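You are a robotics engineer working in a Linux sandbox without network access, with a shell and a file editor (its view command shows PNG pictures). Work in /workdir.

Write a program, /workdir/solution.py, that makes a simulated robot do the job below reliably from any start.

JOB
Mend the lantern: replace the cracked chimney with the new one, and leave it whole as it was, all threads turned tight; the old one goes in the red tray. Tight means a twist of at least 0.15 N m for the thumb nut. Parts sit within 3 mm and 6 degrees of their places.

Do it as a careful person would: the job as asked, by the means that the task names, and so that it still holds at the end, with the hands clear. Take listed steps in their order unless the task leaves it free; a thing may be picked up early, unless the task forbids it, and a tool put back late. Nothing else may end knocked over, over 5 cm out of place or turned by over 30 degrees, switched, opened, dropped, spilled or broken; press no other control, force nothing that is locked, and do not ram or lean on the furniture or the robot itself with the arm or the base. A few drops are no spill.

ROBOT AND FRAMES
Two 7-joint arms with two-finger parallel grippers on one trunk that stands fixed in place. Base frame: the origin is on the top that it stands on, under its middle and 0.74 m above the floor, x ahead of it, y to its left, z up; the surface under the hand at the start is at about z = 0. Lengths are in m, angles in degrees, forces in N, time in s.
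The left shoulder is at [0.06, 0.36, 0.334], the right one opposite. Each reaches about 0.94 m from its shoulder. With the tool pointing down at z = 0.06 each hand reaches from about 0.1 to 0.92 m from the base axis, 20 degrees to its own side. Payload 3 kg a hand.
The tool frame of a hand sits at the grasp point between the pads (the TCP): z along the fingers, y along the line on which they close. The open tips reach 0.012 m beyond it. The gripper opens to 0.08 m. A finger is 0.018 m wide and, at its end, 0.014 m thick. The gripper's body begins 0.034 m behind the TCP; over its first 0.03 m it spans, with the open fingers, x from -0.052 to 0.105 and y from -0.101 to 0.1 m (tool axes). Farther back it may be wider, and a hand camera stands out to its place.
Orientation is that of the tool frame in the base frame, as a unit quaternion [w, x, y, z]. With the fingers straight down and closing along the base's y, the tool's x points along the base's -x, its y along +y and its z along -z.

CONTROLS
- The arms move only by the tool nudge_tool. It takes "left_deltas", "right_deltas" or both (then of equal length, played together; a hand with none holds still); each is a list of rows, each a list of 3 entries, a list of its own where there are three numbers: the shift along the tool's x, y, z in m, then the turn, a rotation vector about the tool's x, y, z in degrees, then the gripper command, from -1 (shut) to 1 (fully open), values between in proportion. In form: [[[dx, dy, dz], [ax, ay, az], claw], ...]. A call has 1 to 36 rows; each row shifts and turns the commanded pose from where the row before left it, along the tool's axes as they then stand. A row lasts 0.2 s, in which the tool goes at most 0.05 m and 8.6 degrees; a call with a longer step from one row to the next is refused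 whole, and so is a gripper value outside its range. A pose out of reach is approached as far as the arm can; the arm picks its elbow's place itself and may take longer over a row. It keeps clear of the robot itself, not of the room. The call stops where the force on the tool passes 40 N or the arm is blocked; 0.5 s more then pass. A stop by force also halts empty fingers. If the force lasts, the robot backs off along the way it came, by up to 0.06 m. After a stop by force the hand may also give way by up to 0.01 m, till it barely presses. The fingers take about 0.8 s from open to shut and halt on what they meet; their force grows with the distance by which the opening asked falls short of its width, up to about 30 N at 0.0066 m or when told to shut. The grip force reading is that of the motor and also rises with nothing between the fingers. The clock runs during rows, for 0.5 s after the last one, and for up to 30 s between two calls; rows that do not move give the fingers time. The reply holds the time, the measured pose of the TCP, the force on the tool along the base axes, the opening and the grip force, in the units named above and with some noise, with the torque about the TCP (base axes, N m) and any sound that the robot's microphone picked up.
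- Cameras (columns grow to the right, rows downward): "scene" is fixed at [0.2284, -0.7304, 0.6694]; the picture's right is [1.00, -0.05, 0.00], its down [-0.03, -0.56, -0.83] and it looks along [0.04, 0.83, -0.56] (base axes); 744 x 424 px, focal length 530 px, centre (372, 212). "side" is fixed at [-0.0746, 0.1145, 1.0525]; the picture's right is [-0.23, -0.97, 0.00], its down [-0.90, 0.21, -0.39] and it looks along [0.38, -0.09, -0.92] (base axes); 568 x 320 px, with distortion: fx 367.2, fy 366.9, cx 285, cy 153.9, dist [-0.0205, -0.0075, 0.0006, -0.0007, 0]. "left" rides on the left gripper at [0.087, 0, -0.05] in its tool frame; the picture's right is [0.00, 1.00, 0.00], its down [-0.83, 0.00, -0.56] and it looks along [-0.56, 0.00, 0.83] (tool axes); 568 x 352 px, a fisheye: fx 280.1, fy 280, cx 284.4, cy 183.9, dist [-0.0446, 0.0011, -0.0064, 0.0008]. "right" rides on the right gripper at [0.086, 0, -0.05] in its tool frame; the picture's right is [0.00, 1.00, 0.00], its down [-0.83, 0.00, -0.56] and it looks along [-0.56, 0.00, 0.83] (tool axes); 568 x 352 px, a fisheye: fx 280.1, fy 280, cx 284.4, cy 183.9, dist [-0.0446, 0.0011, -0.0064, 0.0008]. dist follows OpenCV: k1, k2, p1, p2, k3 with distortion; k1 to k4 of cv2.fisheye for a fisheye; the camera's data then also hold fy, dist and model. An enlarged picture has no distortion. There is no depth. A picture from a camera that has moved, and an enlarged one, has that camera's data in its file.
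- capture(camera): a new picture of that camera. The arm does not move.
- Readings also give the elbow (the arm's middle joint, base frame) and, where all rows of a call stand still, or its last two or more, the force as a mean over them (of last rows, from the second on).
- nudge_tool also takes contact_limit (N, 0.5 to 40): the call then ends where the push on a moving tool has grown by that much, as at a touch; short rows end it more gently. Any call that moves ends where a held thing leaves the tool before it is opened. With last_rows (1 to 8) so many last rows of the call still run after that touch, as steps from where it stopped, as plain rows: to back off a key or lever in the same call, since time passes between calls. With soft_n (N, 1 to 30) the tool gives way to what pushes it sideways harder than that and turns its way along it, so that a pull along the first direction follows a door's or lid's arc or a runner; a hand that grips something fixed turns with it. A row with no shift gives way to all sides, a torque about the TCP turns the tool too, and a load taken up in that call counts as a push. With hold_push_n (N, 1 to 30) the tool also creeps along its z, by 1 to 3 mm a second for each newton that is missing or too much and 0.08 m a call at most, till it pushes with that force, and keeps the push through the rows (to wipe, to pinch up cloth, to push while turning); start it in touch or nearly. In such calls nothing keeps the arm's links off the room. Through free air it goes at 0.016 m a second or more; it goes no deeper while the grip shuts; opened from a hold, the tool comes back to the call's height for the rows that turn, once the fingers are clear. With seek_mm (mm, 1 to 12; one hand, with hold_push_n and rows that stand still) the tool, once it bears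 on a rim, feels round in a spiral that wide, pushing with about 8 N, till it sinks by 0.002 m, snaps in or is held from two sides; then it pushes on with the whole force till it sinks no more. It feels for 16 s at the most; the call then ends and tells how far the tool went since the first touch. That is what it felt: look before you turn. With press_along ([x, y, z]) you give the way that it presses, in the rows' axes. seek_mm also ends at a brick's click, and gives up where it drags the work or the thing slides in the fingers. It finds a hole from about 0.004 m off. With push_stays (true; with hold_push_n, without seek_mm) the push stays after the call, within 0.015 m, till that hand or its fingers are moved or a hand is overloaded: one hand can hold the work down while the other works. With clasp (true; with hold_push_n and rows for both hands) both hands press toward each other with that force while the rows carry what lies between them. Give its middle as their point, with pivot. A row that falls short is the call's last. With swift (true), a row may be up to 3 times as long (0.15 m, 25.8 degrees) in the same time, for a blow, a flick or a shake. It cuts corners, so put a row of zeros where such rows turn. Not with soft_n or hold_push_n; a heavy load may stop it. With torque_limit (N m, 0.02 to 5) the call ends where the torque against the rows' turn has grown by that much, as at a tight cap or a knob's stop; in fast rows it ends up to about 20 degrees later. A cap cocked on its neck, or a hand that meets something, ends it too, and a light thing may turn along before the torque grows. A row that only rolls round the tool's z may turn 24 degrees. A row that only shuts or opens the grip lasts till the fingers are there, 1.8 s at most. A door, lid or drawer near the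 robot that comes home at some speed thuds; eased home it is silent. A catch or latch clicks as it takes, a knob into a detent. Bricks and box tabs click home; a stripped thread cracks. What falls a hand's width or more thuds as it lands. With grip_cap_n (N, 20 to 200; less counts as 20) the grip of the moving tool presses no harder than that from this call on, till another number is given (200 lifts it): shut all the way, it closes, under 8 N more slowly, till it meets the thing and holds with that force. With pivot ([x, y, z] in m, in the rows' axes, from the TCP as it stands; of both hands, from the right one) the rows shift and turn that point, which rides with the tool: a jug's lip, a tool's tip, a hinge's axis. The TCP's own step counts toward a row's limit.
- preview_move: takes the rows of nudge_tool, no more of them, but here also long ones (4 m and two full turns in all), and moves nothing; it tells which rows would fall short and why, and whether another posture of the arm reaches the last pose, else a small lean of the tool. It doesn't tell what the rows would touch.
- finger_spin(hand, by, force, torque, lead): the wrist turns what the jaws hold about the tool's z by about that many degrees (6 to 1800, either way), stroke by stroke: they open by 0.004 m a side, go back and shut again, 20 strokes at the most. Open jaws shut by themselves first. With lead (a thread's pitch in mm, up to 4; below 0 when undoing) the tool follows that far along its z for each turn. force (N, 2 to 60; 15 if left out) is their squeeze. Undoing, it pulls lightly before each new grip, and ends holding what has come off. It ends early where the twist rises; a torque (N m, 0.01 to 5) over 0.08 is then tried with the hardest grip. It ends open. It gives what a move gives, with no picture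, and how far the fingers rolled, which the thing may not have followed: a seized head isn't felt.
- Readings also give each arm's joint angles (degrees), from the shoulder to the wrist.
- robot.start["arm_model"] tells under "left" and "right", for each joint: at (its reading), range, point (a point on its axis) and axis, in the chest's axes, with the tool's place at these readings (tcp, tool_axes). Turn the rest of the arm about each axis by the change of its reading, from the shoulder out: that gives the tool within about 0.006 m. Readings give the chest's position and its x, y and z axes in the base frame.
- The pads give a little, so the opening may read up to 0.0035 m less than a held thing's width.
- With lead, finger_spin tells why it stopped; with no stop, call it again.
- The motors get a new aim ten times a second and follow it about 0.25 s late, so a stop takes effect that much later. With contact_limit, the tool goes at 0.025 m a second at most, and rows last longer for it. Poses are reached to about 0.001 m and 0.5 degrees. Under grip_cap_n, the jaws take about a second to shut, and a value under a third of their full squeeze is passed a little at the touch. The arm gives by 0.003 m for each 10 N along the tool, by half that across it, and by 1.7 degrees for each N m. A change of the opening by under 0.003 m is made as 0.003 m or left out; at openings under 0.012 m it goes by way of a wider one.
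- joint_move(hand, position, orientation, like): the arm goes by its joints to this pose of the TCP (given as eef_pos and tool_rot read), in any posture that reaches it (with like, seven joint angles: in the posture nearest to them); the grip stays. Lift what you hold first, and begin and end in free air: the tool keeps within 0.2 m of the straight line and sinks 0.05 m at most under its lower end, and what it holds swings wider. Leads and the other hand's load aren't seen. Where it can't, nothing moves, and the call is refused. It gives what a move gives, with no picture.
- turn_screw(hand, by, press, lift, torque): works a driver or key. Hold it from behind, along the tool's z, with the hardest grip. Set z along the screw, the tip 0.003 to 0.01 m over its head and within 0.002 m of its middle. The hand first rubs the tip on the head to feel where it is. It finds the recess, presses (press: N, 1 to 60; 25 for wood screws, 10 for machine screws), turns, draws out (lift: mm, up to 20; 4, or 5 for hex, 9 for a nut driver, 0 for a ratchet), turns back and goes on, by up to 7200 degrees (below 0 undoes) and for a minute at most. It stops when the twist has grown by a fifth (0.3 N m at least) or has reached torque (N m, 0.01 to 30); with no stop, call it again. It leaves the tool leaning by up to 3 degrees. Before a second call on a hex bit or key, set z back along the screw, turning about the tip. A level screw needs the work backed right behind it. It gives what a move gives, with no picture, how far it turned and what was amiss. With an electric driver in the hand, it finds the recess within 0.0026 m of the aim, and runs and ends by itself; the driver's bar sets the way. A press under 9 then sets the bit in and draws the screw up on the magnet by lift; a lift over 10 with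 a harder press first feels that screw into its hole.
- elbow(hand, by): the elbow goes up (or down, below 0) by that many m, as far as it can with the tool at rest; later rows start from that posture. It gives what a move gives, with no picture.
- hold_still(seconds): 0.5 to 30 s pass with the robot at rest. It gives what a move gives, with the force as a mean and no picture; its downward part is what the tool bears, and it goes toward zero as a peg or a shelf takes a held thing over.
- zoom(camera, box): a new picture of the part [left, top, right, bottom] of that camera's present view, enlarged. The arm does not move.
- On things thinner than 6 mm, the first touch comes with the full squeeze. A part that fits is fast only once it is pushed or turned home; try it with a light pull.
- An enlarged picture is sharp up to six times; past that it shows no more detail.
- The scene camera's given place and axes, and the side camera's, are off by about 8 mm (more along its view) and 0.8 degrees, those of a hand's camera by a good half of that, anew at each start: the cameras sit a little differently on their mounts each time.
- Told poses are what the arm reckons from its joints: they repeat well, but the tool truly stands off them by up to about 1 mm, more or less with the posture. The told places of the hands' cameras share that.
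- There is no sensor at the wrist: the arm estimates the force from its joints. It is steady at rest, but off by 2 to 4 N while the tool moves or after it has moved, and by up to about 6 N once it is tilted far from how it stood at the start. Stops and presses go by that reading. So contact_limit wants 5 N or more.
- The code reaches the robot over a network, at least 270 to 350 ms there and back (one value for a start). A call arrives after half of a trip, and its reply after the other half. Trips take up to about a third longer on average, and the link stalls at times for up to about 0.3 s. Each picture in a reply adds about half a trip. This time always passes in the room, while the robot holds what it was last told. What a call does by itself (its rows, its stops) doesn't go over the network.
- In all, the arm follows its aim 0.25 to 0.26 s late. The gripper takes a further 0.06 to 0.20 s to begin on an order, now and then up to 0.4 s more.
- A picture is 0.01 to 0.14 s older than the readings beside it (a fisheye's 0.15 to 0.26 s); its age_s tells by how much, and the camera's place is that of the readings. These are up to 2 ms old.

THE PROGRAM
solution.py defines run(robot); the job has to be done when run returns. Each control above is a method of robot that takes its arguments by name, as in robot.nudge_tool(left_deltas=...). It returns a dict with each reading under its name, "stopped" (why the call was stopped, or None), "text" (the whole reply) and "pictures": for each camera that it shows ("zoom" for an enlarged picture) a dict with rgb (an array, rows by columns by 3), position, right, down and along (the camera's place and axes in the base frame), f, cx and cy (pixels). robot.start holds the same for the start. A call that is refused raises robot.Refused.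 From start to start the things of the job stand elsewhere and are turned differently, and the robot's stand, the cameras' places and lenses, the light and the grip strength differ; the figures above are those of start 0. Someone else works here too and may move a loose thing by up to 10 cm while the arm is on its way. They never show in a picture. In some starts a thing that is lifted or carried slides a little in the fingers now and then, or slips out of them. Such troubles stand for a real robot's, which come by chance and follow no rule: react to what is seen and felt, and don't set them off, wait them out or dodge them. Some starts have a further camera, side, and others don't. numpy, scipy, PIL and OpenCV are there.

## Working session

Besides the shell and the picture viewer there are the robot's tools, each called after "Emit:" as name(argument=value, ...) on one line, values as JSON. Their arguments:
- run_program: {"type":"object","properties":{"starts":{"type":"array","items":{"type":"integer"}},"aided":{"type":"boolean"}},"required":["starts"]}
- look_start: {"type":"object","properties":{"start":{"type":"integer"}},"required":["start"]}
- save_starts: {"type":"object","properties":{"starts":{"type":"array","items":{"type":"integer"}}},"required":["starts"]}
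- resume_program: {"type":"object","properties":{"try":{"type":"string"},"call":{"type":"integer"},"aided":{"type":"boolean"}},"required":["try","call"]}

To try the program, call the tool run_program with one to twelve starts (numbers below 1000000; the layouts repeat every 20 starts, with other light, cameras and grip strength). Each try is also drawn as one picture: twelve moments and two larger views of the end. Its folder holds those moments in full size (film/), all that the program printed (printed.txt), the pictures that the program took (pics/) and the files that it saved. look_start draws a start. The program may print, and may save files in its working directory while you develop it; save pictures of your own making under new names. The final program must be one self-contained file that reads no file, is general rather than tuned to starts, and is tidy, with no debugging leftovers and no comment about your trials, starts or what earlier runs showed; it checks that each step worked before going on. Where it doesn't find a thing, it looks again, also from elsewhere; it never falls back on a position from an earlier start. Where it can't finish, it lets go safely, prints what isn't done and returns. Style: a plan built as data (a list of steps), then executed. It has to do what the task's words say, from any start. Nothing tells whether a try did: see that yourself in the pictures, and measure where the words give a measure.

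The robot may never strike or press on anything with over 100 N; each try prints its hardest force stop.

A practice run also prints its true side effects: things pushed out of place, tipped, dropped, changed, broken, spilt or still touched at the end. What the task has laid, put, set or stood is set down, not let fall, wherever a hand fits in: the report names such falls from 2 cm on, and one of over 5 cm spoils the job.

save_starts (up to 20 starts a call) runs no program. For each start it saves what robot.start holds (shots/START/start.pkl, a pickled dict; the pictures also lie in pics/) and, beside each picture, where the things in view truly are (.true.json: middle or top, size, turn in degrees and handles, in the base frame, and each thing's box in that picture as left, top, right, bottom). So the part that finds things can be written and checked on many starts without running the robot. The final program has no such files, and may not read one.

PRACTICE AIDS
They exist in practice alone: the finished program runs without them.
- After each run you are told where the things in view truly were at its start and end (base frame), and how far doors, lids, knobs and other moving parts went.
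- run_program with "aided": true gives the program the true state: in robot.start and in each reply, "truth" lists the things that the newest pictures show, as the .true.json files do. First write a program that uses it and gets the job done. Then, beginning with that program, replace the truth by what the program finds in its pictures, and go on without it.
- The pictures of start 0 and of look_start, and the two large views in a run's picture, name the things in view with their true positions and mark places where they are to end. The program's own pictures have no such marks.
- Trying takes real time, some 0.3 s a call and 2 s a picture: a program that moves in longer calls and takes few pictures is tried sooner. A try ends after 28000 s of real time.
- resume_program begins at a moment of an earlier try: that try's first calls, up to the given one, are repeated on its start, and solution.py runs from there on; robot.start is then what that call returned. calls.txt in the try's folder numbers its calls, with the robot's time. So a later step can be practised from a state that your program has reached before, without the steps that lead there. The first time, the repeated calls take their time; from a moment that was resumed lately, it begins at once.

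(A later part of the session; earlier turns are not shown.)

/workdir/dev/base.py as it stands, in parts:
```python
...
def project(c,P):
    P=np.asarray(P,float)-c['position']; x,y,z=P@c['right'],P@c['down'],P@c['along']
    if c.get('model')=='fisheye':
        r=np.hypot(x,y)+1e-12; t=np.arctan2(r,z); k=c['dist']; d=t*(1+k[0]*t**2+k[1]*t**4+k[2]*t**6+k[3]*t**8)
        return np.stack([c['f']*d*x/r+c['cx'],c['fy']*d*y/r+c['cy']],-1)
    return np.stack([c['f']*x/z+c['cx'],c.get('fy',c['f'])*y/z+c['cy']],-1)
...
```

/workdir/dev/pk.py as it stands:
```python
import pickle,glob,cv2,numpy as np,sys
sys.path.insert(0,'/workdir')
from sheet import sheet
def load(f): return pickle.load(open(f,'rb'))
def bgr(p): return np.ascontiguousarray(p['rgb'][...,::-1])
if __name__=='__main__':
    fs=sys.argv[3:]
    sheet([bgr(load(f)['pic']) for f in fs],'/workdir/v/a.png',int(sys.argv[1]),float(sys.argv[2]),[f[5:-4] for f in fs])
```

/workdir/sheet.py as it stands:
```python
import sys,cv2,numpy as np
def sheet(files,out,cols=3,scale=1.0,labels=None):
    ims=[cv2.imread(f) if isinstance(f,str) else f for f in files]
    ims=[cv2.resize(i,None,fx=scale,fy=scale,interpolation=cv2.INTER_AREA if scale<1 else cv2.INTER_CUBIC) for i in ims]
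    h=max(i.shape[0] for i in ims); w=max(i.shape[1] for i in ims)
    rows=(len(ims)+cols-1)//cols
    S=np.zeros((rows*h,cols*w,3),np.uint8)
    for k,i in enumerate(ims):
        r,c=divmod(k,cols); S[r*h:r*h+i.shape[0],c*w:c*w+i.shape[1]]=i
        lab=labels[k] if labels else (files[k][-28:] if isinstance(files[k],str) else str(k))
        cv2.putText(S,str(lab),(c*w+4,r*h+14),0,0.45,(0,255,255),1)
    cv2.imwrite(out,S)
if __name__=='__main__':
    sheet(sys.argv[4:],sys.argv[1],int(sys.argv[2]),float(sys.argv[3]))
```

View /workdir/v/a.png

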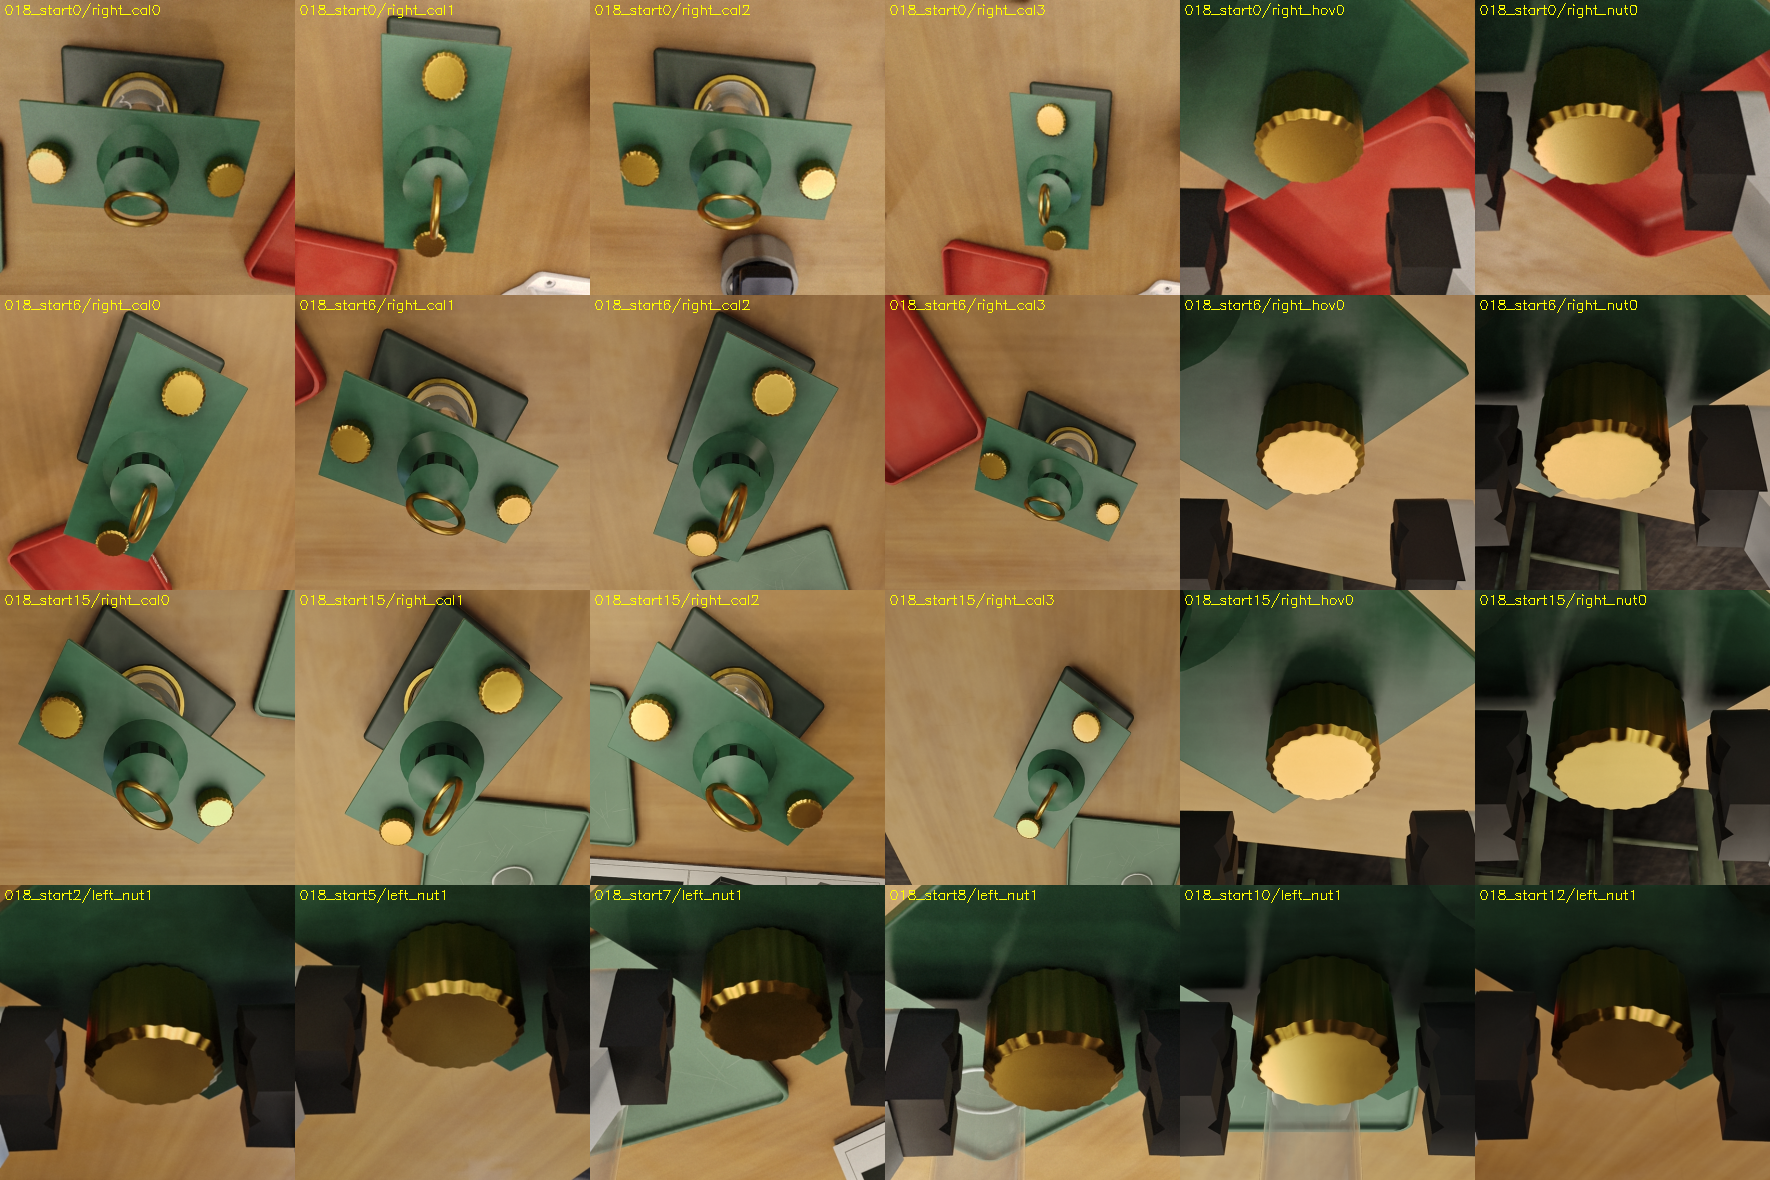

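```bash
cd /workdir && cat > dev/stats.py <<'EOF'
import sys,json; sys.path.insert(0,'dev')
from pk import *
exec(open('dev/base.py').read())
def proj(c,P):
    P=np.asarray(P,float)-c['position']; x,y,z=P@c['right'],P@c['down'],P@c['along']
    if c.get('model')=='fisheye': return project(c,P+c['position'])
    return project(c,P+c['position'])
import collections
S=collections.defaultdict(list)
for d in sorted(glob.glob('runs/018_*')):
    T={t['name']:t for t in load(d+'/right_high.pkl')['truth']+load(d+'/survey_scene.pkl')['truth']+load(d+'/survey_left.pkl')['truth'] if 'centre' in t}
    for v in('survey_left','survey_right','survey_scene','right_high','left_high','survey_side'):
        if not os.path.exists(f'{d}/{v}.pkl'): print('no',d,v); continue
        c=load(f'{d}/{v}.pkl')['pic']; im=c['rgb'].astype(float)
        def samp(name,P):
            u=np.round(proj(c,P)).astype(int); ok=(u[:,0]>0)&(u[:,1]>0)&(u[:,0]<im.shape[1])&(u[:,1]<im.shape[0])
            if ok.all():
                m=np.median(im[u[:,1],u[:,0]],0)+12; S[name,v.split('_')[-1] if 'sc' in v or 'side' in v else 'hand'].append([np.log(m[0]/m[1]),np.log(m[1]/m[2]),m.mean()-12])
        def loc(t,uv,z):
            a=np.radians(t['yaw']); uv=np.array(uv); return np.c_[t['centre'][0]+uv[:,0]*np.cos(a)-uv[:,1]*np.sin(a),t['centre'][1]+uv[:,0]*np.sin(a)+uv[:,1]*np.cos(a),np.full(len(uv),z)]
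        g=[(i,j) for i in(-1,-.5,.5,1) for j in(-1,1)]
        samp('plate',loc(T['lantern foot'],np.array(g)*[0.05,0.02],0.146))
        samp('red',loc(T['red tray'],np.array(g)*0.04,0.005)); samp('spares',loc(T['spares tray'],np.array(g)*0.07,0.005))
        samp('wood',loc(T['red tray'],np.array(g)*0.13,0.0)); samp('foot',loc(T['lantern foot'],np.array([(i,j) for i in(-1,1,.7,-.7) for j in(-1,1)])*[0.06,0.038],0.018))
for k in sorted(S):
    a=np.array(S[k]); print(k,len(a),'a',np.percentile(a[:,0],[0,10,50,90,100]).round(2),'b',np.percentile(a[:,1],[0,10,50,90,100]).round(2),'L',np.percentile(a[:,2],[0,10,50,90,100]).round(0))
EOF
python3 dev/stats.py
```

```text
Traceback (most recent call last):
  File "/workdir/dev/stats.py", line 23, in <module>
    samp('red',loc(T['red tray'],np.array(g)*0.04,0.005)); samp('spares',loc(T['spares tray'],np.array(g)*0.07,0.005))
                   ~^^^^^^^^^^^^
KeyError: 'red tray'
```

```bash
cd /workdir && cat >> dev/pk.py <<'EOF'
import json
def truths(s):
    T={}
    for f in sorted(glob.glob(f'/workdir/shots/{s%20}/pics/*.true.json')):
        for t in json.load(open(f))['things']:
            if 'centre' in t: T[t['name']]=t
    return T
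EOF
sed -i "s/^    T={t\['name'\].*/    T=truths(int(d.split('start')[1]))/" dev/stats.py && python3 dev/stats.py
```

```text
Traceback (most recent call last):
  File "/workdir/dev/stats.py", line 23, in <module>
    samp('red',loc(T['red tray'],np.array(g)*0.04,0.005)); samp('spares',loc(T['spares tray'],np.array(g)*0.07,0.005))
                                                                             ~^^^^^^^^^^^^^^^
KeyError: 'spares tray'
```

```bash
cd /workdir && cat >> dev/pk.py <<'EOF'
def alltruth(d):
    T=truths(int(d.split('start')[1].strip('/')))
    for f in sorted(glob.glob(d+'/*.pkl'))[:12]:
        for t in load(f).get('truth') or []:
            if 'centre' in t and t['name'] not in T: T[t['name']]=t
    return T
EOF
sed -i "s/^    T=truths.*/    T=alltruth(d)/" dev/stats.py && python3 dev/stats.py
```

```text
('foot', 'hand') 48 a [-0.32 -0.22 -0.06  0.06  0.12] b [0.13 0.15 0.21 0.31 0.44] L [ 37.  54.  80. 105. 133.]
('foot', 'scene') 12 a [-0.12 -0.1   0.05  0.27  0.33] b [0.09 0.1  0.16 0.37 0.41] L [30. 52. 65. 91. 99.]
('foot', 'side') 12 a [-0.28 -0.15 -0.05  0.01  0.01] b [0.15 0.16 0.21 0.36 0.43] L [ 47.  60.  87. 104. 140.]
('plate', 'hand') 48 a [-0.38 -0.33 -0.24 -0.12 -0.09] b [0.14 0.16 0.23 0.3  0.47] L [ 49.  79. 100. 135. 163.]
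('plate', 'scene') 12 a [-0.4  -0.39 -0.27  0.03  0.13] b [0.07 0.2  0.28 0.34 0.4 ] L [ 70.  79.  84. 111. 174.]
('plate', 'side') 12 a [-0.21 -0.2  -0.16 -0.11 -0.08] b [0.15 0.17 0.21 0.27 0.32] L [ 89.  97. 111. 131. 143.]
('red', 'hand') 37 a [0.47 0.53 0.81 0.94 1.03] b [0.11 0.13 0.21 0.24 0.28] L [ 81.  90. 104. 138. 168.]
('red', 'scene') 12 a [0.06 0.5  0.69 0.86 1.02] b [0.09 0.11 0.19 0.25 0.26] L [ 68.  85. 101. 128. 152.]
('red', 'side') 12 a [0.76 0.76 0.85 0.9  0.93] b [0.17 0.19 0.22 0.25 0.26] L [ 83.  89. 100. 120. 123.]
('spares', 'hand') 37 a [-0.17 -0.16 -0.11 -0.08 -0.04] b [0.13 0.17 0.18 0.2  0.22] L [104. 111. 128. 146. 177.]
('spares', 'scene') 6 a [-0.14 -0.13 -0.1  -0.08 -0.08] b [0.14 0.14 0.18 0.2  0.2 ] L [ 93.  97. 124. 136. 143.]
('spares', 'side') 12 a [-0.16 -0.15 -0.1  -0.09 -0.08] b [0.16 0.17 0.19 0.23 0.24] L [ 97. 100. 114. 143. 152.]
('wood', 'hand') 35 a [0.16 0.2  0.25 0.31 0.34] b [0.33 0.35 0.43 0.5  0.53] L [ 84. 107. 121. 140. 163.]
('wood', 'scene') 9 a [0.11 0.19 0.27 0.28 0.3 ] b [0.1  0.21 0.48 0.51 0.51] L [ 79. 106. 117. 144. 150.]
('wood', 'side') 12 a [0.23 0.24 0.28 0.32 0.34] b [0.43 0.43 0.48 0.53 0.58] L [ 94. 100. 116. 140. 148.]
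```

```bash
mkdir -p /workdir/src && cd /workdir && cat > src/a_geom.py <<'EOF'
import itertools
from collections import namedtuple

import cv2
import numpy as np
from scipy import ndimage
from scipy.spatial.transform import Rotation

MM = 0.001
UP = np.array([0.0, 0.0, 1.0])


# ---------------------------------------------------------------- geometry
# A pose is [x, y, z, yaw, pitch, roll] (m, degrees) of the middle of a part's underside.

def pose_at(xy, z, yaw=0.0):
    return np.array([xy[0], xy[1], z, yaw, 0.0, 0.0])


def axes_of(pose):
    return Rotation.from_euler("ZYX", pose[3:], degrees=True).as_matrix()


def placed(pose, points):
    return np.asarray(points) @ axes_of(pose).T + pose[:3]


def at(xy, z):
    return np.array([xy[0], xy[1], z], float)


def heading(angle):
    return np.array([np.cos(np.radians(angle)), np.sin(np.radians(angle)), 0.0])


def bearing(vector):
    return np.degrees(np.arctan2(vector[1], vector[0]))


def wrapped(angle, period=360.0):
    return (angle + period / 2) % period - period / 2


def apart(a, b):
    return np.hypot(a[0] - b[0], a[1] - b[1])


def ramp(value, low, high):
    return np.clip((value - low) / (high - low), 0.0, 1.0)
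EOF
cat > src/b_view.py <<'EOF'


# ---------------------------------------------------------------- pictures

class View:
    """A picture with its camera. mount corrects the told camera: shift (m) and turn (degrees)."""

    def __init__(self, picture, mount=np.zeros(6)):
        self.picture = picture
        self.set_mount(mount)
        self.log = np.log(picture["rgb"].astype(np.float32) + 12)
        red, green, blue = cv2.split(self.log)
        self.tones = cv2.merge([(red + green + blue) / 3, 1.2 * (red - green), 0.8 * (green - blue)])
        self.size = np.array(red.shape[::-1])

    def set_mount(self, mount):
        told = np.column_stack([self.picture[key] for key in ("right", "down", "along")])
        self.eye = self.picture["position"] + told @ mount[:3]
        self.axes = told @ Rotation.from_rotvec(mount[3:], degrees=True).as_matrix()

    def project(self, points):
        cam = self.picture
        x, y, z = np.moveaxis((points - self.eye) @ self.axes, -1, 0)
        k = cam.get("dist")
        if cam.get("model") == "fisheye":
            r = np.hypot(x, y) + 1e-9
            t = np.minimum(np.arctan2(r, z), 1.4)
            bend = t * (1 + k[0] * t**2 + k[1] * t**4 + k[2] * t**6 + k[3] * t**8) / r
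            x, y = x * bend, y * bend
        else:
            x, y = x / np.maximum(z, 1e-3), y / np.maximum(z, 1e-3)
            if k is not None:
                r2 = np.minimum(x * x + y * y, 2.0)
                bend = 1 + k[0] * r2 + k[1] * r2**2 + k[4] * r2**3
                x, y = x * bend, y * bend
        return np.stack([cam["f"] * x + cam["cx"], cam.get("fy", cam["f"]) * y + cam["cy"]], -1)

    def shows(self, pixels, margin=2.0):
        return np.all((pixels > margin) & (pixels < self.size - 1 - margin), axis=-1)

    def scale(self, point):
        """Pixels to the metre at a point."""
        side = np.cross(point - self.eye, self.axes[:, 1])
        ends = self.project(np.array([point, point + MM * side / np.linalg.norm(side)]))
        return np.linalg.norm(ends[1] - ends[0]) / MM

    def smooth(self, sigma):
        return cv2.GaussianBlur(self.tones, (0, 0), sigma)

    def grain(self, sigma):
        """Edge directions as (cos 2a, sin 2a), fading where there is no edge."""
        tones = self.smooth(sigma)
        gx, gy = (cv2.Sobel(tones, cv2.CV_32F, *d, scale=sigma / 8) for d in ((1, 0), (0, 1)))
        xx, yy, xy = (gx * gx).sum(-1), (gy * gy).sum(-1), (gx * gy).sum(-1)
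        return cv2.merge([xx - yy, 2 * xy]) / (xx + yy + 0.04**2)[..., None]

    def colour(self, name):
        """How well each pixel fits the named colour, from 0 to 1."""
        red, green, blue = cv2.split(cv2.GaussianBlur(self.log, (0, 0), 0.7))
        warm, yellow = red - green, green - blue
        if name == "green":
            return ramp(-warm, -0.02, 0.1) * ramp(yellow, 0.05, 0.13)
        if name == "red":
            return ramp(warm - yellow, 0.1, 0.3) * ramp(warm, 0.3, 0.45)
        if name == "wood":
            return (ramp(warm, 0.06, 0.13) * ramp(yellow, 0.22, 0.3) * ramp(warm - yellow, 0.1, 0.0)
                    * ramp(yellow, 0.85, 0.7) * ramp(green, 3.9, 4.2))
        if name == "dark":
            return ramp(red, 4.85, 4.55) * ramp(warm, 0.2, 0.08)
        if name == "brass":
            return ramp(yellow, 0.55, 0.72)
        return ramp(blue - cv2.medianBlur(self.picture["rgb"][..., 2], 21).astype(np.float32).clip(1) .__add__(12).__array__().__class__.__call__ if False else blue - np.log(cv2.medianBlur(np.ascontiguousarray(self.picture["rgb"][..., 2]), 21) + np.float32(12)), 0.04, 0.25)


def sample(image, pixels):
    """Reads an image at a 2-d array of pixel positions."""
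    return cv2.remap(image, pixels.astype(np.float32), None, cv2.INTER_LINEAR)
EOF
python3 - <<'EOF'
s=open('/workdir/src/b_view.py').read()
i=s.index('        return ramp(blue - cv2.median'); j=s.index('\n',i)
s=s[:i]+'''        around = cv2.medianBlur(np.ascontiguousarray(self.picture["rgb"][..., 2]), 21)
        return ramp(blue - np.log(around + np.float32(12)), 0.04, 0.25)'''+s[j:]
open('/workdir/src/b_view.py','w').write(s)
EOF
cat > src/d_fit.py <<'EOF'


# ---------------------------------------------------------------- fitting outlines

Match = namedtuple("Match", "view points pixels normals weights scale")
Fit = namedtuple("Fit", "pose quality matches")


def outline_in(view, shape, pose):
    """The shape's outline as this camera sees it: points on the part, their pixels and normals."""
    points, tangents = shape((view.eye - pose[:3]) @ axes_of(pose))
    pixels = view.project(placed(pose, points))
    along = view.project(placed(pose, points + 0.1 * MM * tangents)) - pixels
    along /= np.linalg.norm(along, axis=1, keepdims=True) + 1e-12
    return points, pixels, along[:, ::-1] * [1, -1]


def search(view, shape, pose, cell, reach, rise=0.0, turn=0.0):
    """The pose within reach (sideways), rise and turn of the given one that best follows the edges."""
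    def steps(span, step):
        count = int(round(span / step))
        return np.arange(-count, count + 1) * step

    grain = view.grain(max(1.0, 0.5 * cell * view.scale(pose[:3])))
    shifts = np.array(list(itertools.product(steps(reach, cell), steps(reach, cell), steps(rise, cell))))
    best_score, best_pose = -np.inf, pose
    for yaw in steps(turn, np.degrees(cell / 0.07)):
        turned = pose + [0, 0, 0, yaw, 0, 0]
        points, _, normals = outline_in(view, shape, turned)
        nx, ny = normals[::2].T
        seen = sample(grain, view.project(placed(turned, points[::2]) + shifts[:, None]))
        scores = (seen[..., 0] * (nx * nx - ny * ny) + seen[..., 1] * 2 * nx * ny).mean(1)
        if scores.max() > best_score:
            best_score, best_pose = scores.max(), turned + np.r_[shifts[scores.argmax()], 0, 0, 0]
    return best_pose


def match_edges(view, shape, pose, reach):
    """Pairs each point of the outline with the clearest edge within reach of it."""
    points, pixels, normals = outline_in(view, shape, pose)
    scale = view.scale(placed(pose, points.mean(0)))
    step = max(reach * scale / 5, 0.6)
    offsets = np.arange(-7, 8) * step
    tones = sample(view.smooth(max(0.8, step)), pixels[:, None] + offsets[:, None] * normals[:, None])
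    edge = np.linalg.norm(tones[:, 2:] - tones[:, :-2], axis=-1)
    before, here, after = edge[:, :-2], edge[:, 1:-1], edge[:, 2:]
    merit = here * ((here >= before) & (here > after)) * np.exp(-0.5 * (np.arange(-5, 6) / 3.0) ** 2)
    pick = np.arange(len(points)), merit.argmax(1)
    fine = 0.5 * (before[pick] - after[pick]) / np.minimum(before[pick] - 2 * here[pick] + after[pick], -1e-6)
    found = pixels + ((pick[1] - 5 + np.clip(fine, -1, 1)) * step)[:, None] * normals
    weights = ramp(here[pick], 0.02, 0.12) * (merit[pick] > 0) * view.shows(pixels, 7 * step)
    return Match(view, points, found, normals, weights, scale)


def misfits(matches, pose):
    """How far (m) each matched edge lies from the outline."""
    return np.concatenate([((m.view.project(placed(pose, m.points)) - m.pixels) * m.normals).sum(1) / m.scale
                           for m in matches])


def least_squares(residuals, weights, guess, prior, spread, tolerances):
    """Robust Gauss-Newton; each unknown is held to its prior by its spread, or fixed if that is 0."""
    free = np.flatnonzero(spread)
    x = np.array(guess, float)
    for tolerance in tolerances:
        r = residuals(x)
        slopes = np.column_stack([(residuals(x + 1e-3 * spread * (np.arange(len(x)) == i)) - r) / 1e-3 for i in free])
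        w = weights / (1 + (r / tolerance) ** 2) ** 2 / max(2 * tolerance, 0.4 * MM) ** 2
        normal = slopes.T @ (slopes * w[:, None]) + np.eye(len(free))
        x[free] -= spread[free] * np.linalg.solve(normal, slopes.T @ (w * r) + (x - prior)[free] / spread[free])
    return x


def quality_of(matches, pose, tolerance):
    """The share of the outline that lies on an edge."""
    limit = max(tolerance, 0.8 / matches[0].scale)
    return np.mean(np.concatenate([m.weights for m in matches]) * (np.abs(misfits(matches, pose)) < limit))


def fit(views, shape, pose, spread, reaches, prior=None):
    """Draws the shape's outline onto the edges of the views, looking less far each round."""
    prior = pose if prior is None else prior
    for reach in reaches:
        matches = [match_edges(view, shape, pose, reach) for view in views]
        pose = least_squares(lambda p: misfits(matches, p), np.concatenate([m.weights for m in matches]),
                             pose, prior, np.asarray(spread, float), [0.8 * reach, 0.5 * reach, 0.5 * reach])
    return Fit(pose, quality_of(matches, pose, 0.5 * reaches[-1]), matches)


def fit_mount(matches, pose, mount):
    """The camera's true place on the hand, from several views of a part that stood still."""
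    def residuals(x):
        for m in matches:
            m.view.set_mount(x[6:])
        return misfits(matches, x[:6])

    spread = np.array([0.05, 0.05, 0.7 * MM, 10, 0.15, 0.15, 6 * MM, 6 * MM, 6 * MM, 0.7, 0.7, 0.7])
    weights = np.concatenate([m.weights for m in matches])
    x = least_squares(residuals, weights, np.r_[pose, mount], np.r_[pose, np.zeros(6)], spread,
                      np.array([20, 5, 2, 1, 0.5, 0.4, 0.4, 0.4]) * MM)
    residuals(x)
    return x[:6], x[6:]
EOF
cat > src/c_shapes.py <<'EOF'


# ---------------------------------------------------------------- outlines of the parts
# A shape takes the camera's place in the part's frame and gives edge points with their directions.

PLATE = (0.072, 0.035, 0.004)   # half length, half width, thickness
NUT_R, NUT_H = 0.0117, 0.014
NUT_FACE_R, NUT_BEVEL = 0.0103, 0.0013


def joined(*curves):
    return np.vstack([c[0] for c in curves]), np.vstack([c[1] for c in curves])


def kept(curve, keep):
    return curve[0][keep], curve[1][keep]


def line(start, end, count):
    start, end = np.array(start, float), np.array(end, float)
    return np.linspace(start, end, count), np.tile((end - start) / np.linalg.norm(end - start), (count, 1))


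def circle(radius, z, count, x=0.0):
    a = (np.arange(count) + 0.5) * 2 * np.pi / count
    return (np.column_stack([x + radius * np.cos(a), radius * np.sin(a), np.full(count, z)]),
            np.column_stack([-np.sin(a), np.cos(a), np.zeros(count)]))


def near_half(curve, eye):
    """The part of a circle on a round body that faces the camera."""
    points = curve[0]
    return kept(curve, ((points - points.mean(0)) * (eye - points))[:, :2].sum(1) > 0)


def flanks(radius, low, high, eye, count, x=0.0):
    """The two lines where an upright cylinder stands out from its background."""
    half = np.degrees(np.arccos(min(radius / apart(eye, (x, 0)), 1.0)))
    feet = [radius * heading(bearing(eye - [x, 0, 0]) + side * half) + [x, 0, 0] for side in (1, -1)]
    return joined(*(line(at(foot, low), at(foot, high), count) for foot in feet))


def slab(half_x, half_y, low, high, eye, corner, pitch):
    """A flat box's border: its lower edge where the side faces the camera, else its upper edge."""
    sides = []
    for axis, sign in itertools.product((0, 1), (1, -1)):
        out, run = ((half_x, half_y), (half_y, half_x))[axis]
        z = low if sign * eye[axis] > out else high
        ends = [np.r_[np.roll([sign * out, s * (run - corner)], axis), z] for s in (-1, 1)]
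        sides.append(line(*ends, int(2 * run / pitch)))
    return joined(*sides)


def hood_shape(eye):
    return slab(PLATE[0], PLATE[1], 0.0, PLATE[2], eye, 2 * MM, 2 * MM)


def nut_shape(eye):
    return joined(circle(NUT_FACE_R, NUT_H, 96), near_half(circle(NUT_R, NUT_H - NUT_BEVEL, 96), eye),
                  flanks(NUT_R, 3 * MM, NUT_H - 2 * MM, eye, 12))
EOF
cat > dev/lib.py <<'EOF'
import sys; sys.path.insert(0,'/workdir/dev')
from pk import *
import os,time
for _f in sorted(glob.glob('/workdir/src/[a-e]_*.py')): exec(open(_f).read())
np.set_printoptions(precision=3,suppress=True,linewidth=200)
def draw(view,shape=None,pose=None,matches=(),up=1):
    im=cv2.resize(bgr(view.picture),None,fx=up,fy=up,interpolation=cv2.INTER_CUBIC)
    q=lambda u:tuple(int(v) for v in np.round(((np.clip(u,-5000,5000)+0.5)*up-0.5)*16))
    if shape:
        for u in outline_in(view,shape,pose)[1]: cv2.circle(im,q(u),12,(255,0,255),-1,cv2.LINE_AA,4)
    for m in matches:
        if m.view is view:
            for u,w in zip(m.pixels,m.weights):
                if w>0.2: cv2.circle(im,q(u),8,(255,255,0),-1,cv2.LINE_AA,4)
    return im
def mm(p): return np.r_[np.array(p[:3])*1000,p[3:]].round(2)
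EOF
cat > dev/t_cal.py <<'EOF'
from lib import *
mounts={}
for d in sorted(glob.glob('/workdir/runs/018_*')):
    T=alltruth(d)['lantern foot']; P0=pose_at(T['centre'],0.142,T['yaw'])
    for h in('right','left'):
        t=time.time(); ms=[];qs=[]
        for i in range(5):
            v=View(load(f'{d}/{h}_cal{i}.pkl')['pic'])
            p=search(v,hood_shape,P0,2*MM,14*MM,0,5)
            f=fit([v],hood_shape,p,[.02,.02,.01,5,1,1],[4*MM,2*MM,1*MM,0.6*MM]); ms+=f.matches; qs.append(f.quality)
        P,m=fit_mount(ms,P0,np.zeros(6)); mounts[d,h]=(P,m)
        res=[np.sqrt(np.average(np.minimum(misfits([k],P)**2,0.5e-3**2),weights=k.weights))*1000 for k in ms]
        print(d[-7:],h[0],'q',np.round(qs,2),'dP',mm(P-P0),'m',mm(m),'res',np.round(res,2),round(time.time()-t,1))
pickle.dump(mounts,open('/workdir/dev/mounts.pkl','wb'))
EOF
cd dev && python3 t_cal.py
```

```text
_start0 r q [0.85 0.89 0.85 0.94 0.77] dP [ 0.03 -1.17 -0.02 -0.15 -0.06 -0.03] m [ 4.14 -2.27 -4.7  -0.7   0.2   0.17] res [0.22 0.25 0.21 0.2  0.27] 0.3
_start0 l q [0.83 0.86 0.57 0.84 0.8 ] dP [ 0.24 -0.81  0.03  0.24 -0.03  0.04] m [ 0.99  5.01  4.02 -0.11  0.06  0.38] res [0.2  0.19 0.3  0.27 0.25] 0.3
start10 r q [0.77 0.63 0.87 0.91 0.83] dP [-0.7   0.   -0.03 -0.33 -0.04  0.03] m [-7.2  -1.03 -1.16 -0.22 -0.34  0.17] res [0.28 0.29 0.19 0.2  0.17] 0.3
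start10 l q [0.64 0.91 0.64 0.82 0.78] dP [-0.21 -0.12  0.06 -0.28 -0.05  0.01] m [ 1.29 -2.54  3.04  0.13 -0.61  0.35] res [0.32 0.16 0.29 0.29 0.25] 0.3
start12 r q [0.85 0.75 0.87 0.8  0.88] dP [-0.66  0.47 -0.13 -0.78 -0.04 -0.05] m [-2.02  1.4  -8.45 -0.49 -0.34  0.04] res [0.21 0.29 0.25 0.35 0.2 ] 0.3
start12 l q [0.85 0.88 0.85 0.95 0.82] dP [-0.65  0.33  0.02 -0.78 -0.08  0.  ] m [ 0.95 -3.13 -0.25 -0.19 -0.26 -0.14] res [0.19 0.21 0.17 0.16 0.26] 0.3
start13 r q [0.74 0.83 0.87 0.9  0.86] dP [-0.12  0.57 -0.11 -0.54 -0.01  0.14] m [  0.52  -5.05 -13.89  -0.09   0.35   0.44] res [0.25 0.19 0.19 0.21 0.13] 0.3
start13 l q [0.91 0.84 0.89 0.85 0.91] dP [-1.7   0.27 -0.02 -0.67 -0.06 -0.03] m [-0.63 -0.17 -0.89 -0.23 -0.54  0.06] res [0.15 0.22 0.17 0.23 0.13] 0.3
start15 r q [0.86 0.85 0.75 0.88 0.89] dP [-1.19 -0.25  0.08 -0.53  0.02  0.01] m [ 1.39 -5.23  1.16  0.07 -0.17  0.53] res [0.19 0.17 0.28 0.28 0.29] 0.3
start15 l q [0.9  0.93 0.89 0.95 0.79] dP [-0.68 -0.6  -0.01  0.23 -0.03  0.02] m [-5.    2.97  1.5   0.07  0.51  0.04] res [0.16 0.2  0.22 0.14 0.23] 0.3
start16 r q [0.74 0.95 0.75 0.88 0.82] dP [-1.33  0.24  0.1   0.32  0.    0.08] m [ 2.71 -0.99  7.71 -0.17  0.84 -0.89] res [0.16 0.17 0.36 0.21 0.24] 0.3
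start16 l q [0.88 0.86 0.69 0.82 0.83] dP [-0.44 -0.24  0.01  0.1  -0.08  0.02] m [ 2.67 -4.   -0.32 -0.54  0.09 -0.43] res [0.18 0.25 0.31 0.28 0.21] 0.3
start18 r q [0.58 0.88 0.84 0.88 0.8 ] dP [ 0.48 -1.43 -0.01 -0.23  0.04  0.05] m [-3.87 -8.62 -7.72 -0.21  0.05  0.26] res [0.28 0.14 0.21 0.27 0.29] 0.3
start18 l q [0.57 0.78 0.85 0.93 0.76] dP [-0.33 -0.76 -0.06  0.02  0.03  0.  ] m [-1.16 -1.28 -7.5  -0.5   0.21 -0.07] res [0.28 0.24 0.19 0.23 0.32] 0.3
_start2 r q [0.88 0.86 0.82 0.85 0.85] dP [-0.68  1.12  0.03 -0.93  0.01 -0.02] m [ 1.62  1.25  2.54  0.23 -0.26  0.31] res [0.22 0.2  0.24 0.31 0.22] 0.3
_start2 l q [0.83 0.79 0.76 0.89 0.82] dP [ 0.14  0.32  0.02 -0.89 -0.12  0.05] m [-0.82 -6.35 -2.62  0.07  0.43  0.86] res [0.25 0.23 0.29 0.24 0.3 ] 0.3
_start5 r q [0.91 0.84 0.84 0.88 0.82] dP [-1.36  0.2   0.01 -0.23  0.07  0.17] m [ 4.68 -1.46 -1.31 -0.17  0.14 -0.14] res [0.2  0.22 0.19 0.23 0.22] 0.3
_start5 l q [0.92 0.84 0.94 0.76 0.85] dP [-0.41 -0.44 -0.   -0.35 -0.   -0.08] m [-1.48  2.7   0.88 -0.04 -0.17  0.11] res [0.21 0.22 0.14 0.27 0.15] 0.3
_start6 r q [0.91 0.84 0.9  0.9  0.82] dP [ 0.99  0.11 -0.06 -0.07  0.03  0.1 ] m [ 3.79 -5.21 -5.28  0.14 -0.06  0.13] res [0.23 0.2  0.24 0.21 0.18] 0.3
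_start6 l q [0.87 0.81 0.91 0.84 0.84] dP [ 0.6   0.72  0.06  0.09  0.   -0.08] m [ 1.79  4.02  6.26 -0.02 -0.04  0.41] res [0.17 0.28 0.14 0.24 0.17] 0.3
_start7 r q [0.73 0.9  0.85 0.91 0.89] dP [ 0.63  0.47  0.01  0.18 -0.11  0.05] m [ 0.8  -2.17 -0.37 -0.18  0.41  0.28] res [0.27 0.12 0.16 0.23 0.27] 0.3
_start7 l q [0.87 0.87 0.85 0.67 0.88] dP [ 0.51  0.4  -0.07  0.03 -0.03  0.06] m [-3.96 -0.9  -6.87 -0.26 -0.3  -0.11] res [0.19 0.22 0.18 0.33 0.24] 0.3
_start8 r q [0.79 0.91 0.84 0.94 0.86] dP [ 0.45  0.13  0.07  0.3  -0.05 -0.04] m [ 4.95  2.19  6.46 -0.24 -0.11  0.17] res [0.25 0.19 0.25 0.17 0.2 ] 0.3
_start8 l q [0.8  0.86 0.52 0.88 0.77] dP [ 0.13  0.88  0.06 -0.42  0.03 -0.01] m [-1.64 -6.74 -1.54 -0.07 -0.33  0.59] res [0.23 0.23 0.27 0.33 0.29] 0.3
```

```bash
cd /workdir/dev && cat > t2.py <<'EOF'
from lib import *
M=pickle.load(open('mounts.pkl','rb')); ims=[]
for d in sorted(glob.glob('/workdir/runs/018_*'))[:5]:
  for h in('right','left'):
    P,m=M[d,h]; out=[]
    for i in range(5):
        v=View(load(f'{d}/{h}_cal{i}.pkl')['pic'],m)
        f=fit([v],hood_shape,P,[.02,.02,.01,5,0.01,0.01],[2*MM,1*MM,0.6*MM])
        r=misfits(f.matches,f.pose)*1000; w=f.matches[0].weights
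        out.append(f"{mm(f.pose-P)[:4]} {np.median(np.abs(r[w>.5])):.2f}")
        if len(ims)<2: ims.append(draw(v,hood_shape,f.pose,f.matches,2)[100:1000])
    print(d[-7:],h[0],' '.join(out))
sheet(ims,'/workdir/v/a.png',2,0.85)
EOF
python3 t2.py
```

```text
_start0 r [-0.04 -0.16  0.17  0.14] 0.11 [-0.14  0.29 -0.3  -0.06] 0.09 [ 0.13  0.08  0.   -0.05] 0.12 [ 0.11  0.11 -0.56  0.12] 0.08 [-0.05 -0.19  0.25 -0.12] 0.11
_start0 l [-0.05  0.01  0.05 -0.  ] 0.08 [-0.05 -0.15  0.32  0.04] 0.08 [ 0.14  0.01 -0.11  0.06] 0.09 [-0.19 -0.15 -0.74 -0.02] 0.13 [-0.03  0.29  0.27  0.05] 0.04
start10 r [ 0.02 -0.18  0.15  0.04] 0.13 [-0.11 -0.1   0.05  0.06] 0.17 [ 0.04  0.02 -0.11 -0.11] 0.10 [ 0.04  0.1  -0.49  0.11] 0.08 [-0.09  0.    0.07 -0.01] 0.07
start10 l [-0.29 -0.15  0.47 -0.02] 0.08 [-0.08  0.05  0.03 -0.02] 0.07 [ 0.2  -0.18  0.22  0.15] 0.04 [-0.17 -0.28 -1.25  0.11] 0.12 [-0.06  0.28  0.52  0.06] 0.08
start12 r [ 0.02 -0.11 -0.19  0.07] 0.04 [-0.12  0.18 -0.22 -0.05] 0.11 [-0.13  0.13 -0.62 -0.14] 0.08 [ 0.52  0.55 -1.29  0.13] 0.15 [-0.06  0.    0.49  0.06] 0.07
start12 l [-0.17 -0.04  0.37 -0.15] 0.04 [-0.    0.12 -0.05  0.13] 0.09 [-0.03 -0.03 -0.11  0.12] 0.08 [-0.09 -0.1  -0.37 -0.04] 0.06 [ 0.04  0.51  0.48 -0.01] 0.12
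start13 r [-0.13  0.11 -0.09  0.07] 0.08 [-0.06 -0.07  0.1  -0.14] 0.06 [-0.07 -0.02 -0.15  0.  ] 0.11 [ 0.15  0.12 -0.35  0.02] 0.07 [-0.05 -0.07  0.21  0.07] 0.05
start13 l [-0.05 -0.04  0.   -0.03] 0.09 [-0.13  0.06  0.1   0.11] 0.10 [0.02 0.02 0.09 0.01] 0.08 [-0.03 -0.09 -0.26 -0.06] 0.10 [ 0.07  0.05  0.13 -0.02] 0.06
start15 r [-0.03 -0.08  0.08  0.02] 0.07 [-0.07 -0.24  0.22  0.06] 0.06 [-0.04  0.08 -0.08 -0.07] 0.13 [ 0.26  0.21 -1.58 -0.06] 0.13 [0.15 0.48 0.21 0.08] 0.09
start15 l [-0.07 -0.06  0.09 -0.08] 0.04 [ 0.08 -0.09  0.07  0.06] 0.10 [0.08 0.15 0.07 0.02] 0.13 [-0.1  -0.11 -0.4  -0.06] 0.04 [ 0.02  0.11 -0.12  0.18] 0.09
```

View /workdir/v/a.png

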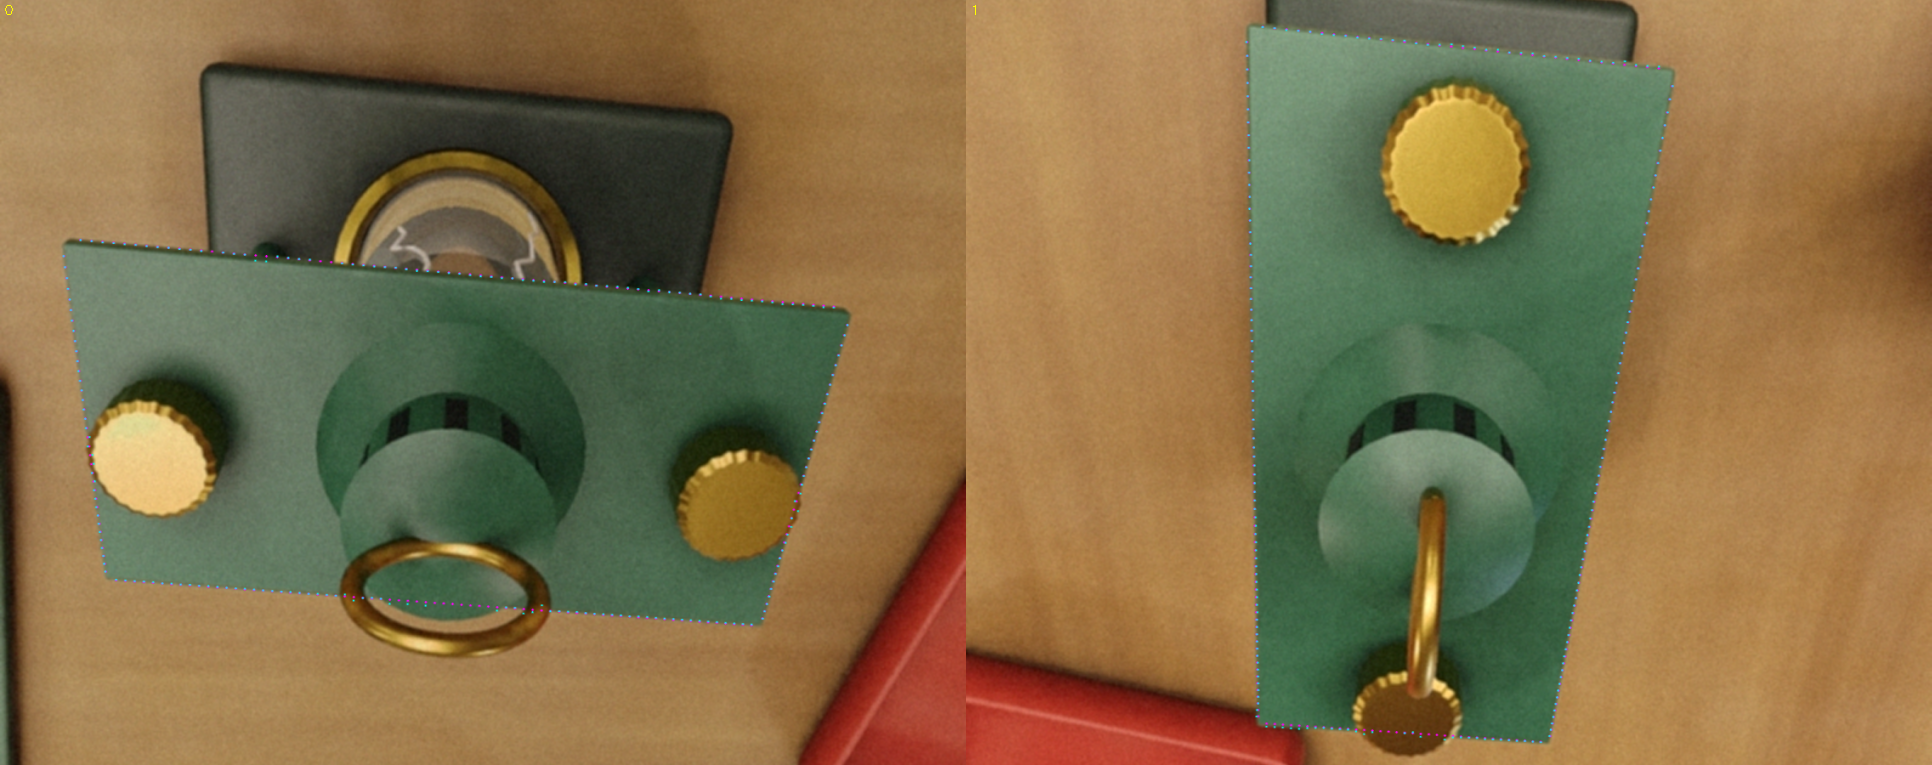

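```bash
cd /workdir/dev && cat > t_nut.py <<'EOF'
from lib import *
M=pickle.load(open('mounts.pkl','rb'))
# measure the radius and height of each nut edge from four views, with the centre free
acc={k:[] for k in('face','bevel','flank','foot')}
ims=[]
for d in sorted(glob.glob('/workdir/runs/018_*')):
  for h in('right','left'):
    P,m=M[d,h]; psi=P[3]%180-(180 if h=='left' else 0); N=pose_at(P[:3]+0.056*heading(psi),0.146)
    vs=[View(load(f'{d}/{h}_{n}.pkl')['pic'],m) for n in('hov0','hov1','nut0','nut1')]
    out=[]
    for v in vs:
        p=search(v,nut_shape,N,0.6*MM,4*MM,1.2*MM)
        f=fit([v],nut_shape,p,[.01,.01,.003,0,0,0],[1*MM,0.7*MM,0.7*MM],N); out.append(f"{mm(f.pose-N)[:3]} {f.quality:.2f}")
        if v is vs[2] or v is vs[1]: ims.append(draw(v,nut_shape,f.pose,f.matches))
    print(d[-7:],h[0],' '.join(out))
sheet(ims[:6]+ims[-6:],'/workdir/v/a.png',4,0.8)
EOF
python3 t_nut.py
```

```text
_start0 r [-2.36 -0.79  2.28] 0.89 [ 0.33 -1.36  1.41] 0.93 [-2.45 -0.74  1.74] 0.94 [ 0.47 -1.48  1.71] 0.94
_start0 l [0.89 0.49 1.32] 0.99 [-0.68  1.03  1.35] 0.97 [1.06 0.36 1.14] 0.96 [-0.64  1.29  1.49] 0.90
start10 r [-2.02 -0.45  1.95] 0.97 [-0.25 -1.11  1.45] 0.97 [-2.22 -0.42  1.93] 0.96 [ 0.03 -1.2   1.55] 0.96
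start10 l [ 1.06 -0.09  1.53] 0.99 [-0.13  1.07  1.76] 0.97 [ 1.12 -0.28  1.42] 0.95 [-0.23  1.26  1.56] 0.96
start12 r [-2.45 -0.9   1.64] 0.98 [ 0.96 -2.4   1.76] 0.93 [-2.79 -0.94  1.19] 0.99 [ 0.96 -2.06  1.42] 0.98
start12 l [ 2.1  -0.1   1.61] 0.94 [-0.07  1.99  1.47] 0.88 [2.45 0.15 1.66] 0.94 [-0.26  2.27  1.88] 0.93
start13 r [ 0.99 -1.62  1.64] 0.99 [1.74 0.83 1.54] 0.94 [ 1.28 -1.9   1.59] 0.92 [2.25 0.96 1.64] 0.95
start13 l [-0.18  0.97  1.82] 0.98 [-0.27 -0.13  1.27] 0.94 [-0.13  1.39  1.6 ] 0.97 [-0.51 -0.17  1.58] 0.96
start15 r [-1.65  0.01  1.03] 0.99 [-0.15 -1.01  1.38] 0.96 [-2.27 -0.03  1.03] 0.97 [ 0.06 -1.11  1.13] 0.98
start15 l [0.4  0.59 0.92] 0.94 [-0.41  1.35  1.33] 0.88 [0.92 0.5  1.18] 0.96 [-0.32  1.81  1.43] 0.94
start16 r [-0.08 -0.5   2.02] 0.96 [ 1.12 -0.42  1.84] 0.91 [-0.33 -0.67  2.14] 0.97 [ 1.41 -0.77  2.07] 0.93
start16 l [0.21 1.25 1.93] 0.97 [-1.5   0.45  1.13] 0.90 [0.5  1.27 1.58] 0.95 [-1.5   0.83  1.26] 0.95
start18 r [-1.89 -1.46  1.87] 0.96 [ 1.14 -0.34  1.38] 0.92 [-1.9  -1.67  1.58] 0.93 [ 1.74 -1.22  1.73] 0.93
start18 l [1.71 1.35 1.55] 0.99 [-1.23  1.86  1.93] 0.92 [1.84 1.7  1.9 ] 0.97 [-1.46  2.36  1.89] 0.93
_start2 r [-1.34 -0.09  1.32] 0.99 [-0.38 -1.04  1.65] 0.97 [-1.65 -0.14  1.5 ] 0.96 [-0.09 -1.23  1.53] 0.96
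_start2 l [ 1.53 -0.08  1.5 ] 0.95 [-0.37  0.93  2.02] 0.95 [1.75 0.09 1.82] 0.96 [-0.15  1.34  1.88] 0.96
_start5 r [ 0.68 -1.18  1.45] 0.99 [1.06 0.24 1.51] 0.97 [ 0.66 -1.24  1.68] 0.95 [1.26 0.46 1.59] 0.97
_start5 l [-0.4   1.02  1.44] 0.95 [-0.91 -0.54  1.83] 0.93 [-0.37  1.27  1.74] 0.97 [-1.05 -0.54  1.97] 0.94
_start6 r [ 0.5  -2.29  1.12] 0.99 [1.9  0.33 1.15] 0.96 [ 1.02 -2.61  0.91] 0.97 [2.62 0.41 1.03] 0.97
_start6 l [-0.26  0.48  1.24] 0.99 [-0.3  -0.22  1.4 ] 0.94 [-0.27  0.88  1.2 ] 0.96 [-0.78 -0.17  1.23] 0.95
_start7 r [-1.04 -1.87  0.97] 0.92 [ 1.12 -0.98  0.72] 0.93 [-0.79 -2.21  0.89] 0.96 [ 1.5  -1.43  0.6 ] 0.94
_start7 l [0.21 1.45 1.21] 0.99 [-1.09  0.37  1.2 ] 0.90 [0.27 1.51 0.93] 0.96 [-1.48  0.96  1.29] 0.95
_start8 r [-0.76  0.17  1.79] 0.94 [-0.36 -0.24  1.49] 0.96 [-0.99  0.22  1.57] 0.97 [-0.03 -0.74  1.95] 0.94
_start8 l [2.4  1.02 2.06] 0.99 [-0.45  1.57  1.5 ] 0.94 [2.53 0.68 1.6 ] 0.94 [-0.53  1.96  1.68] 0.93
```

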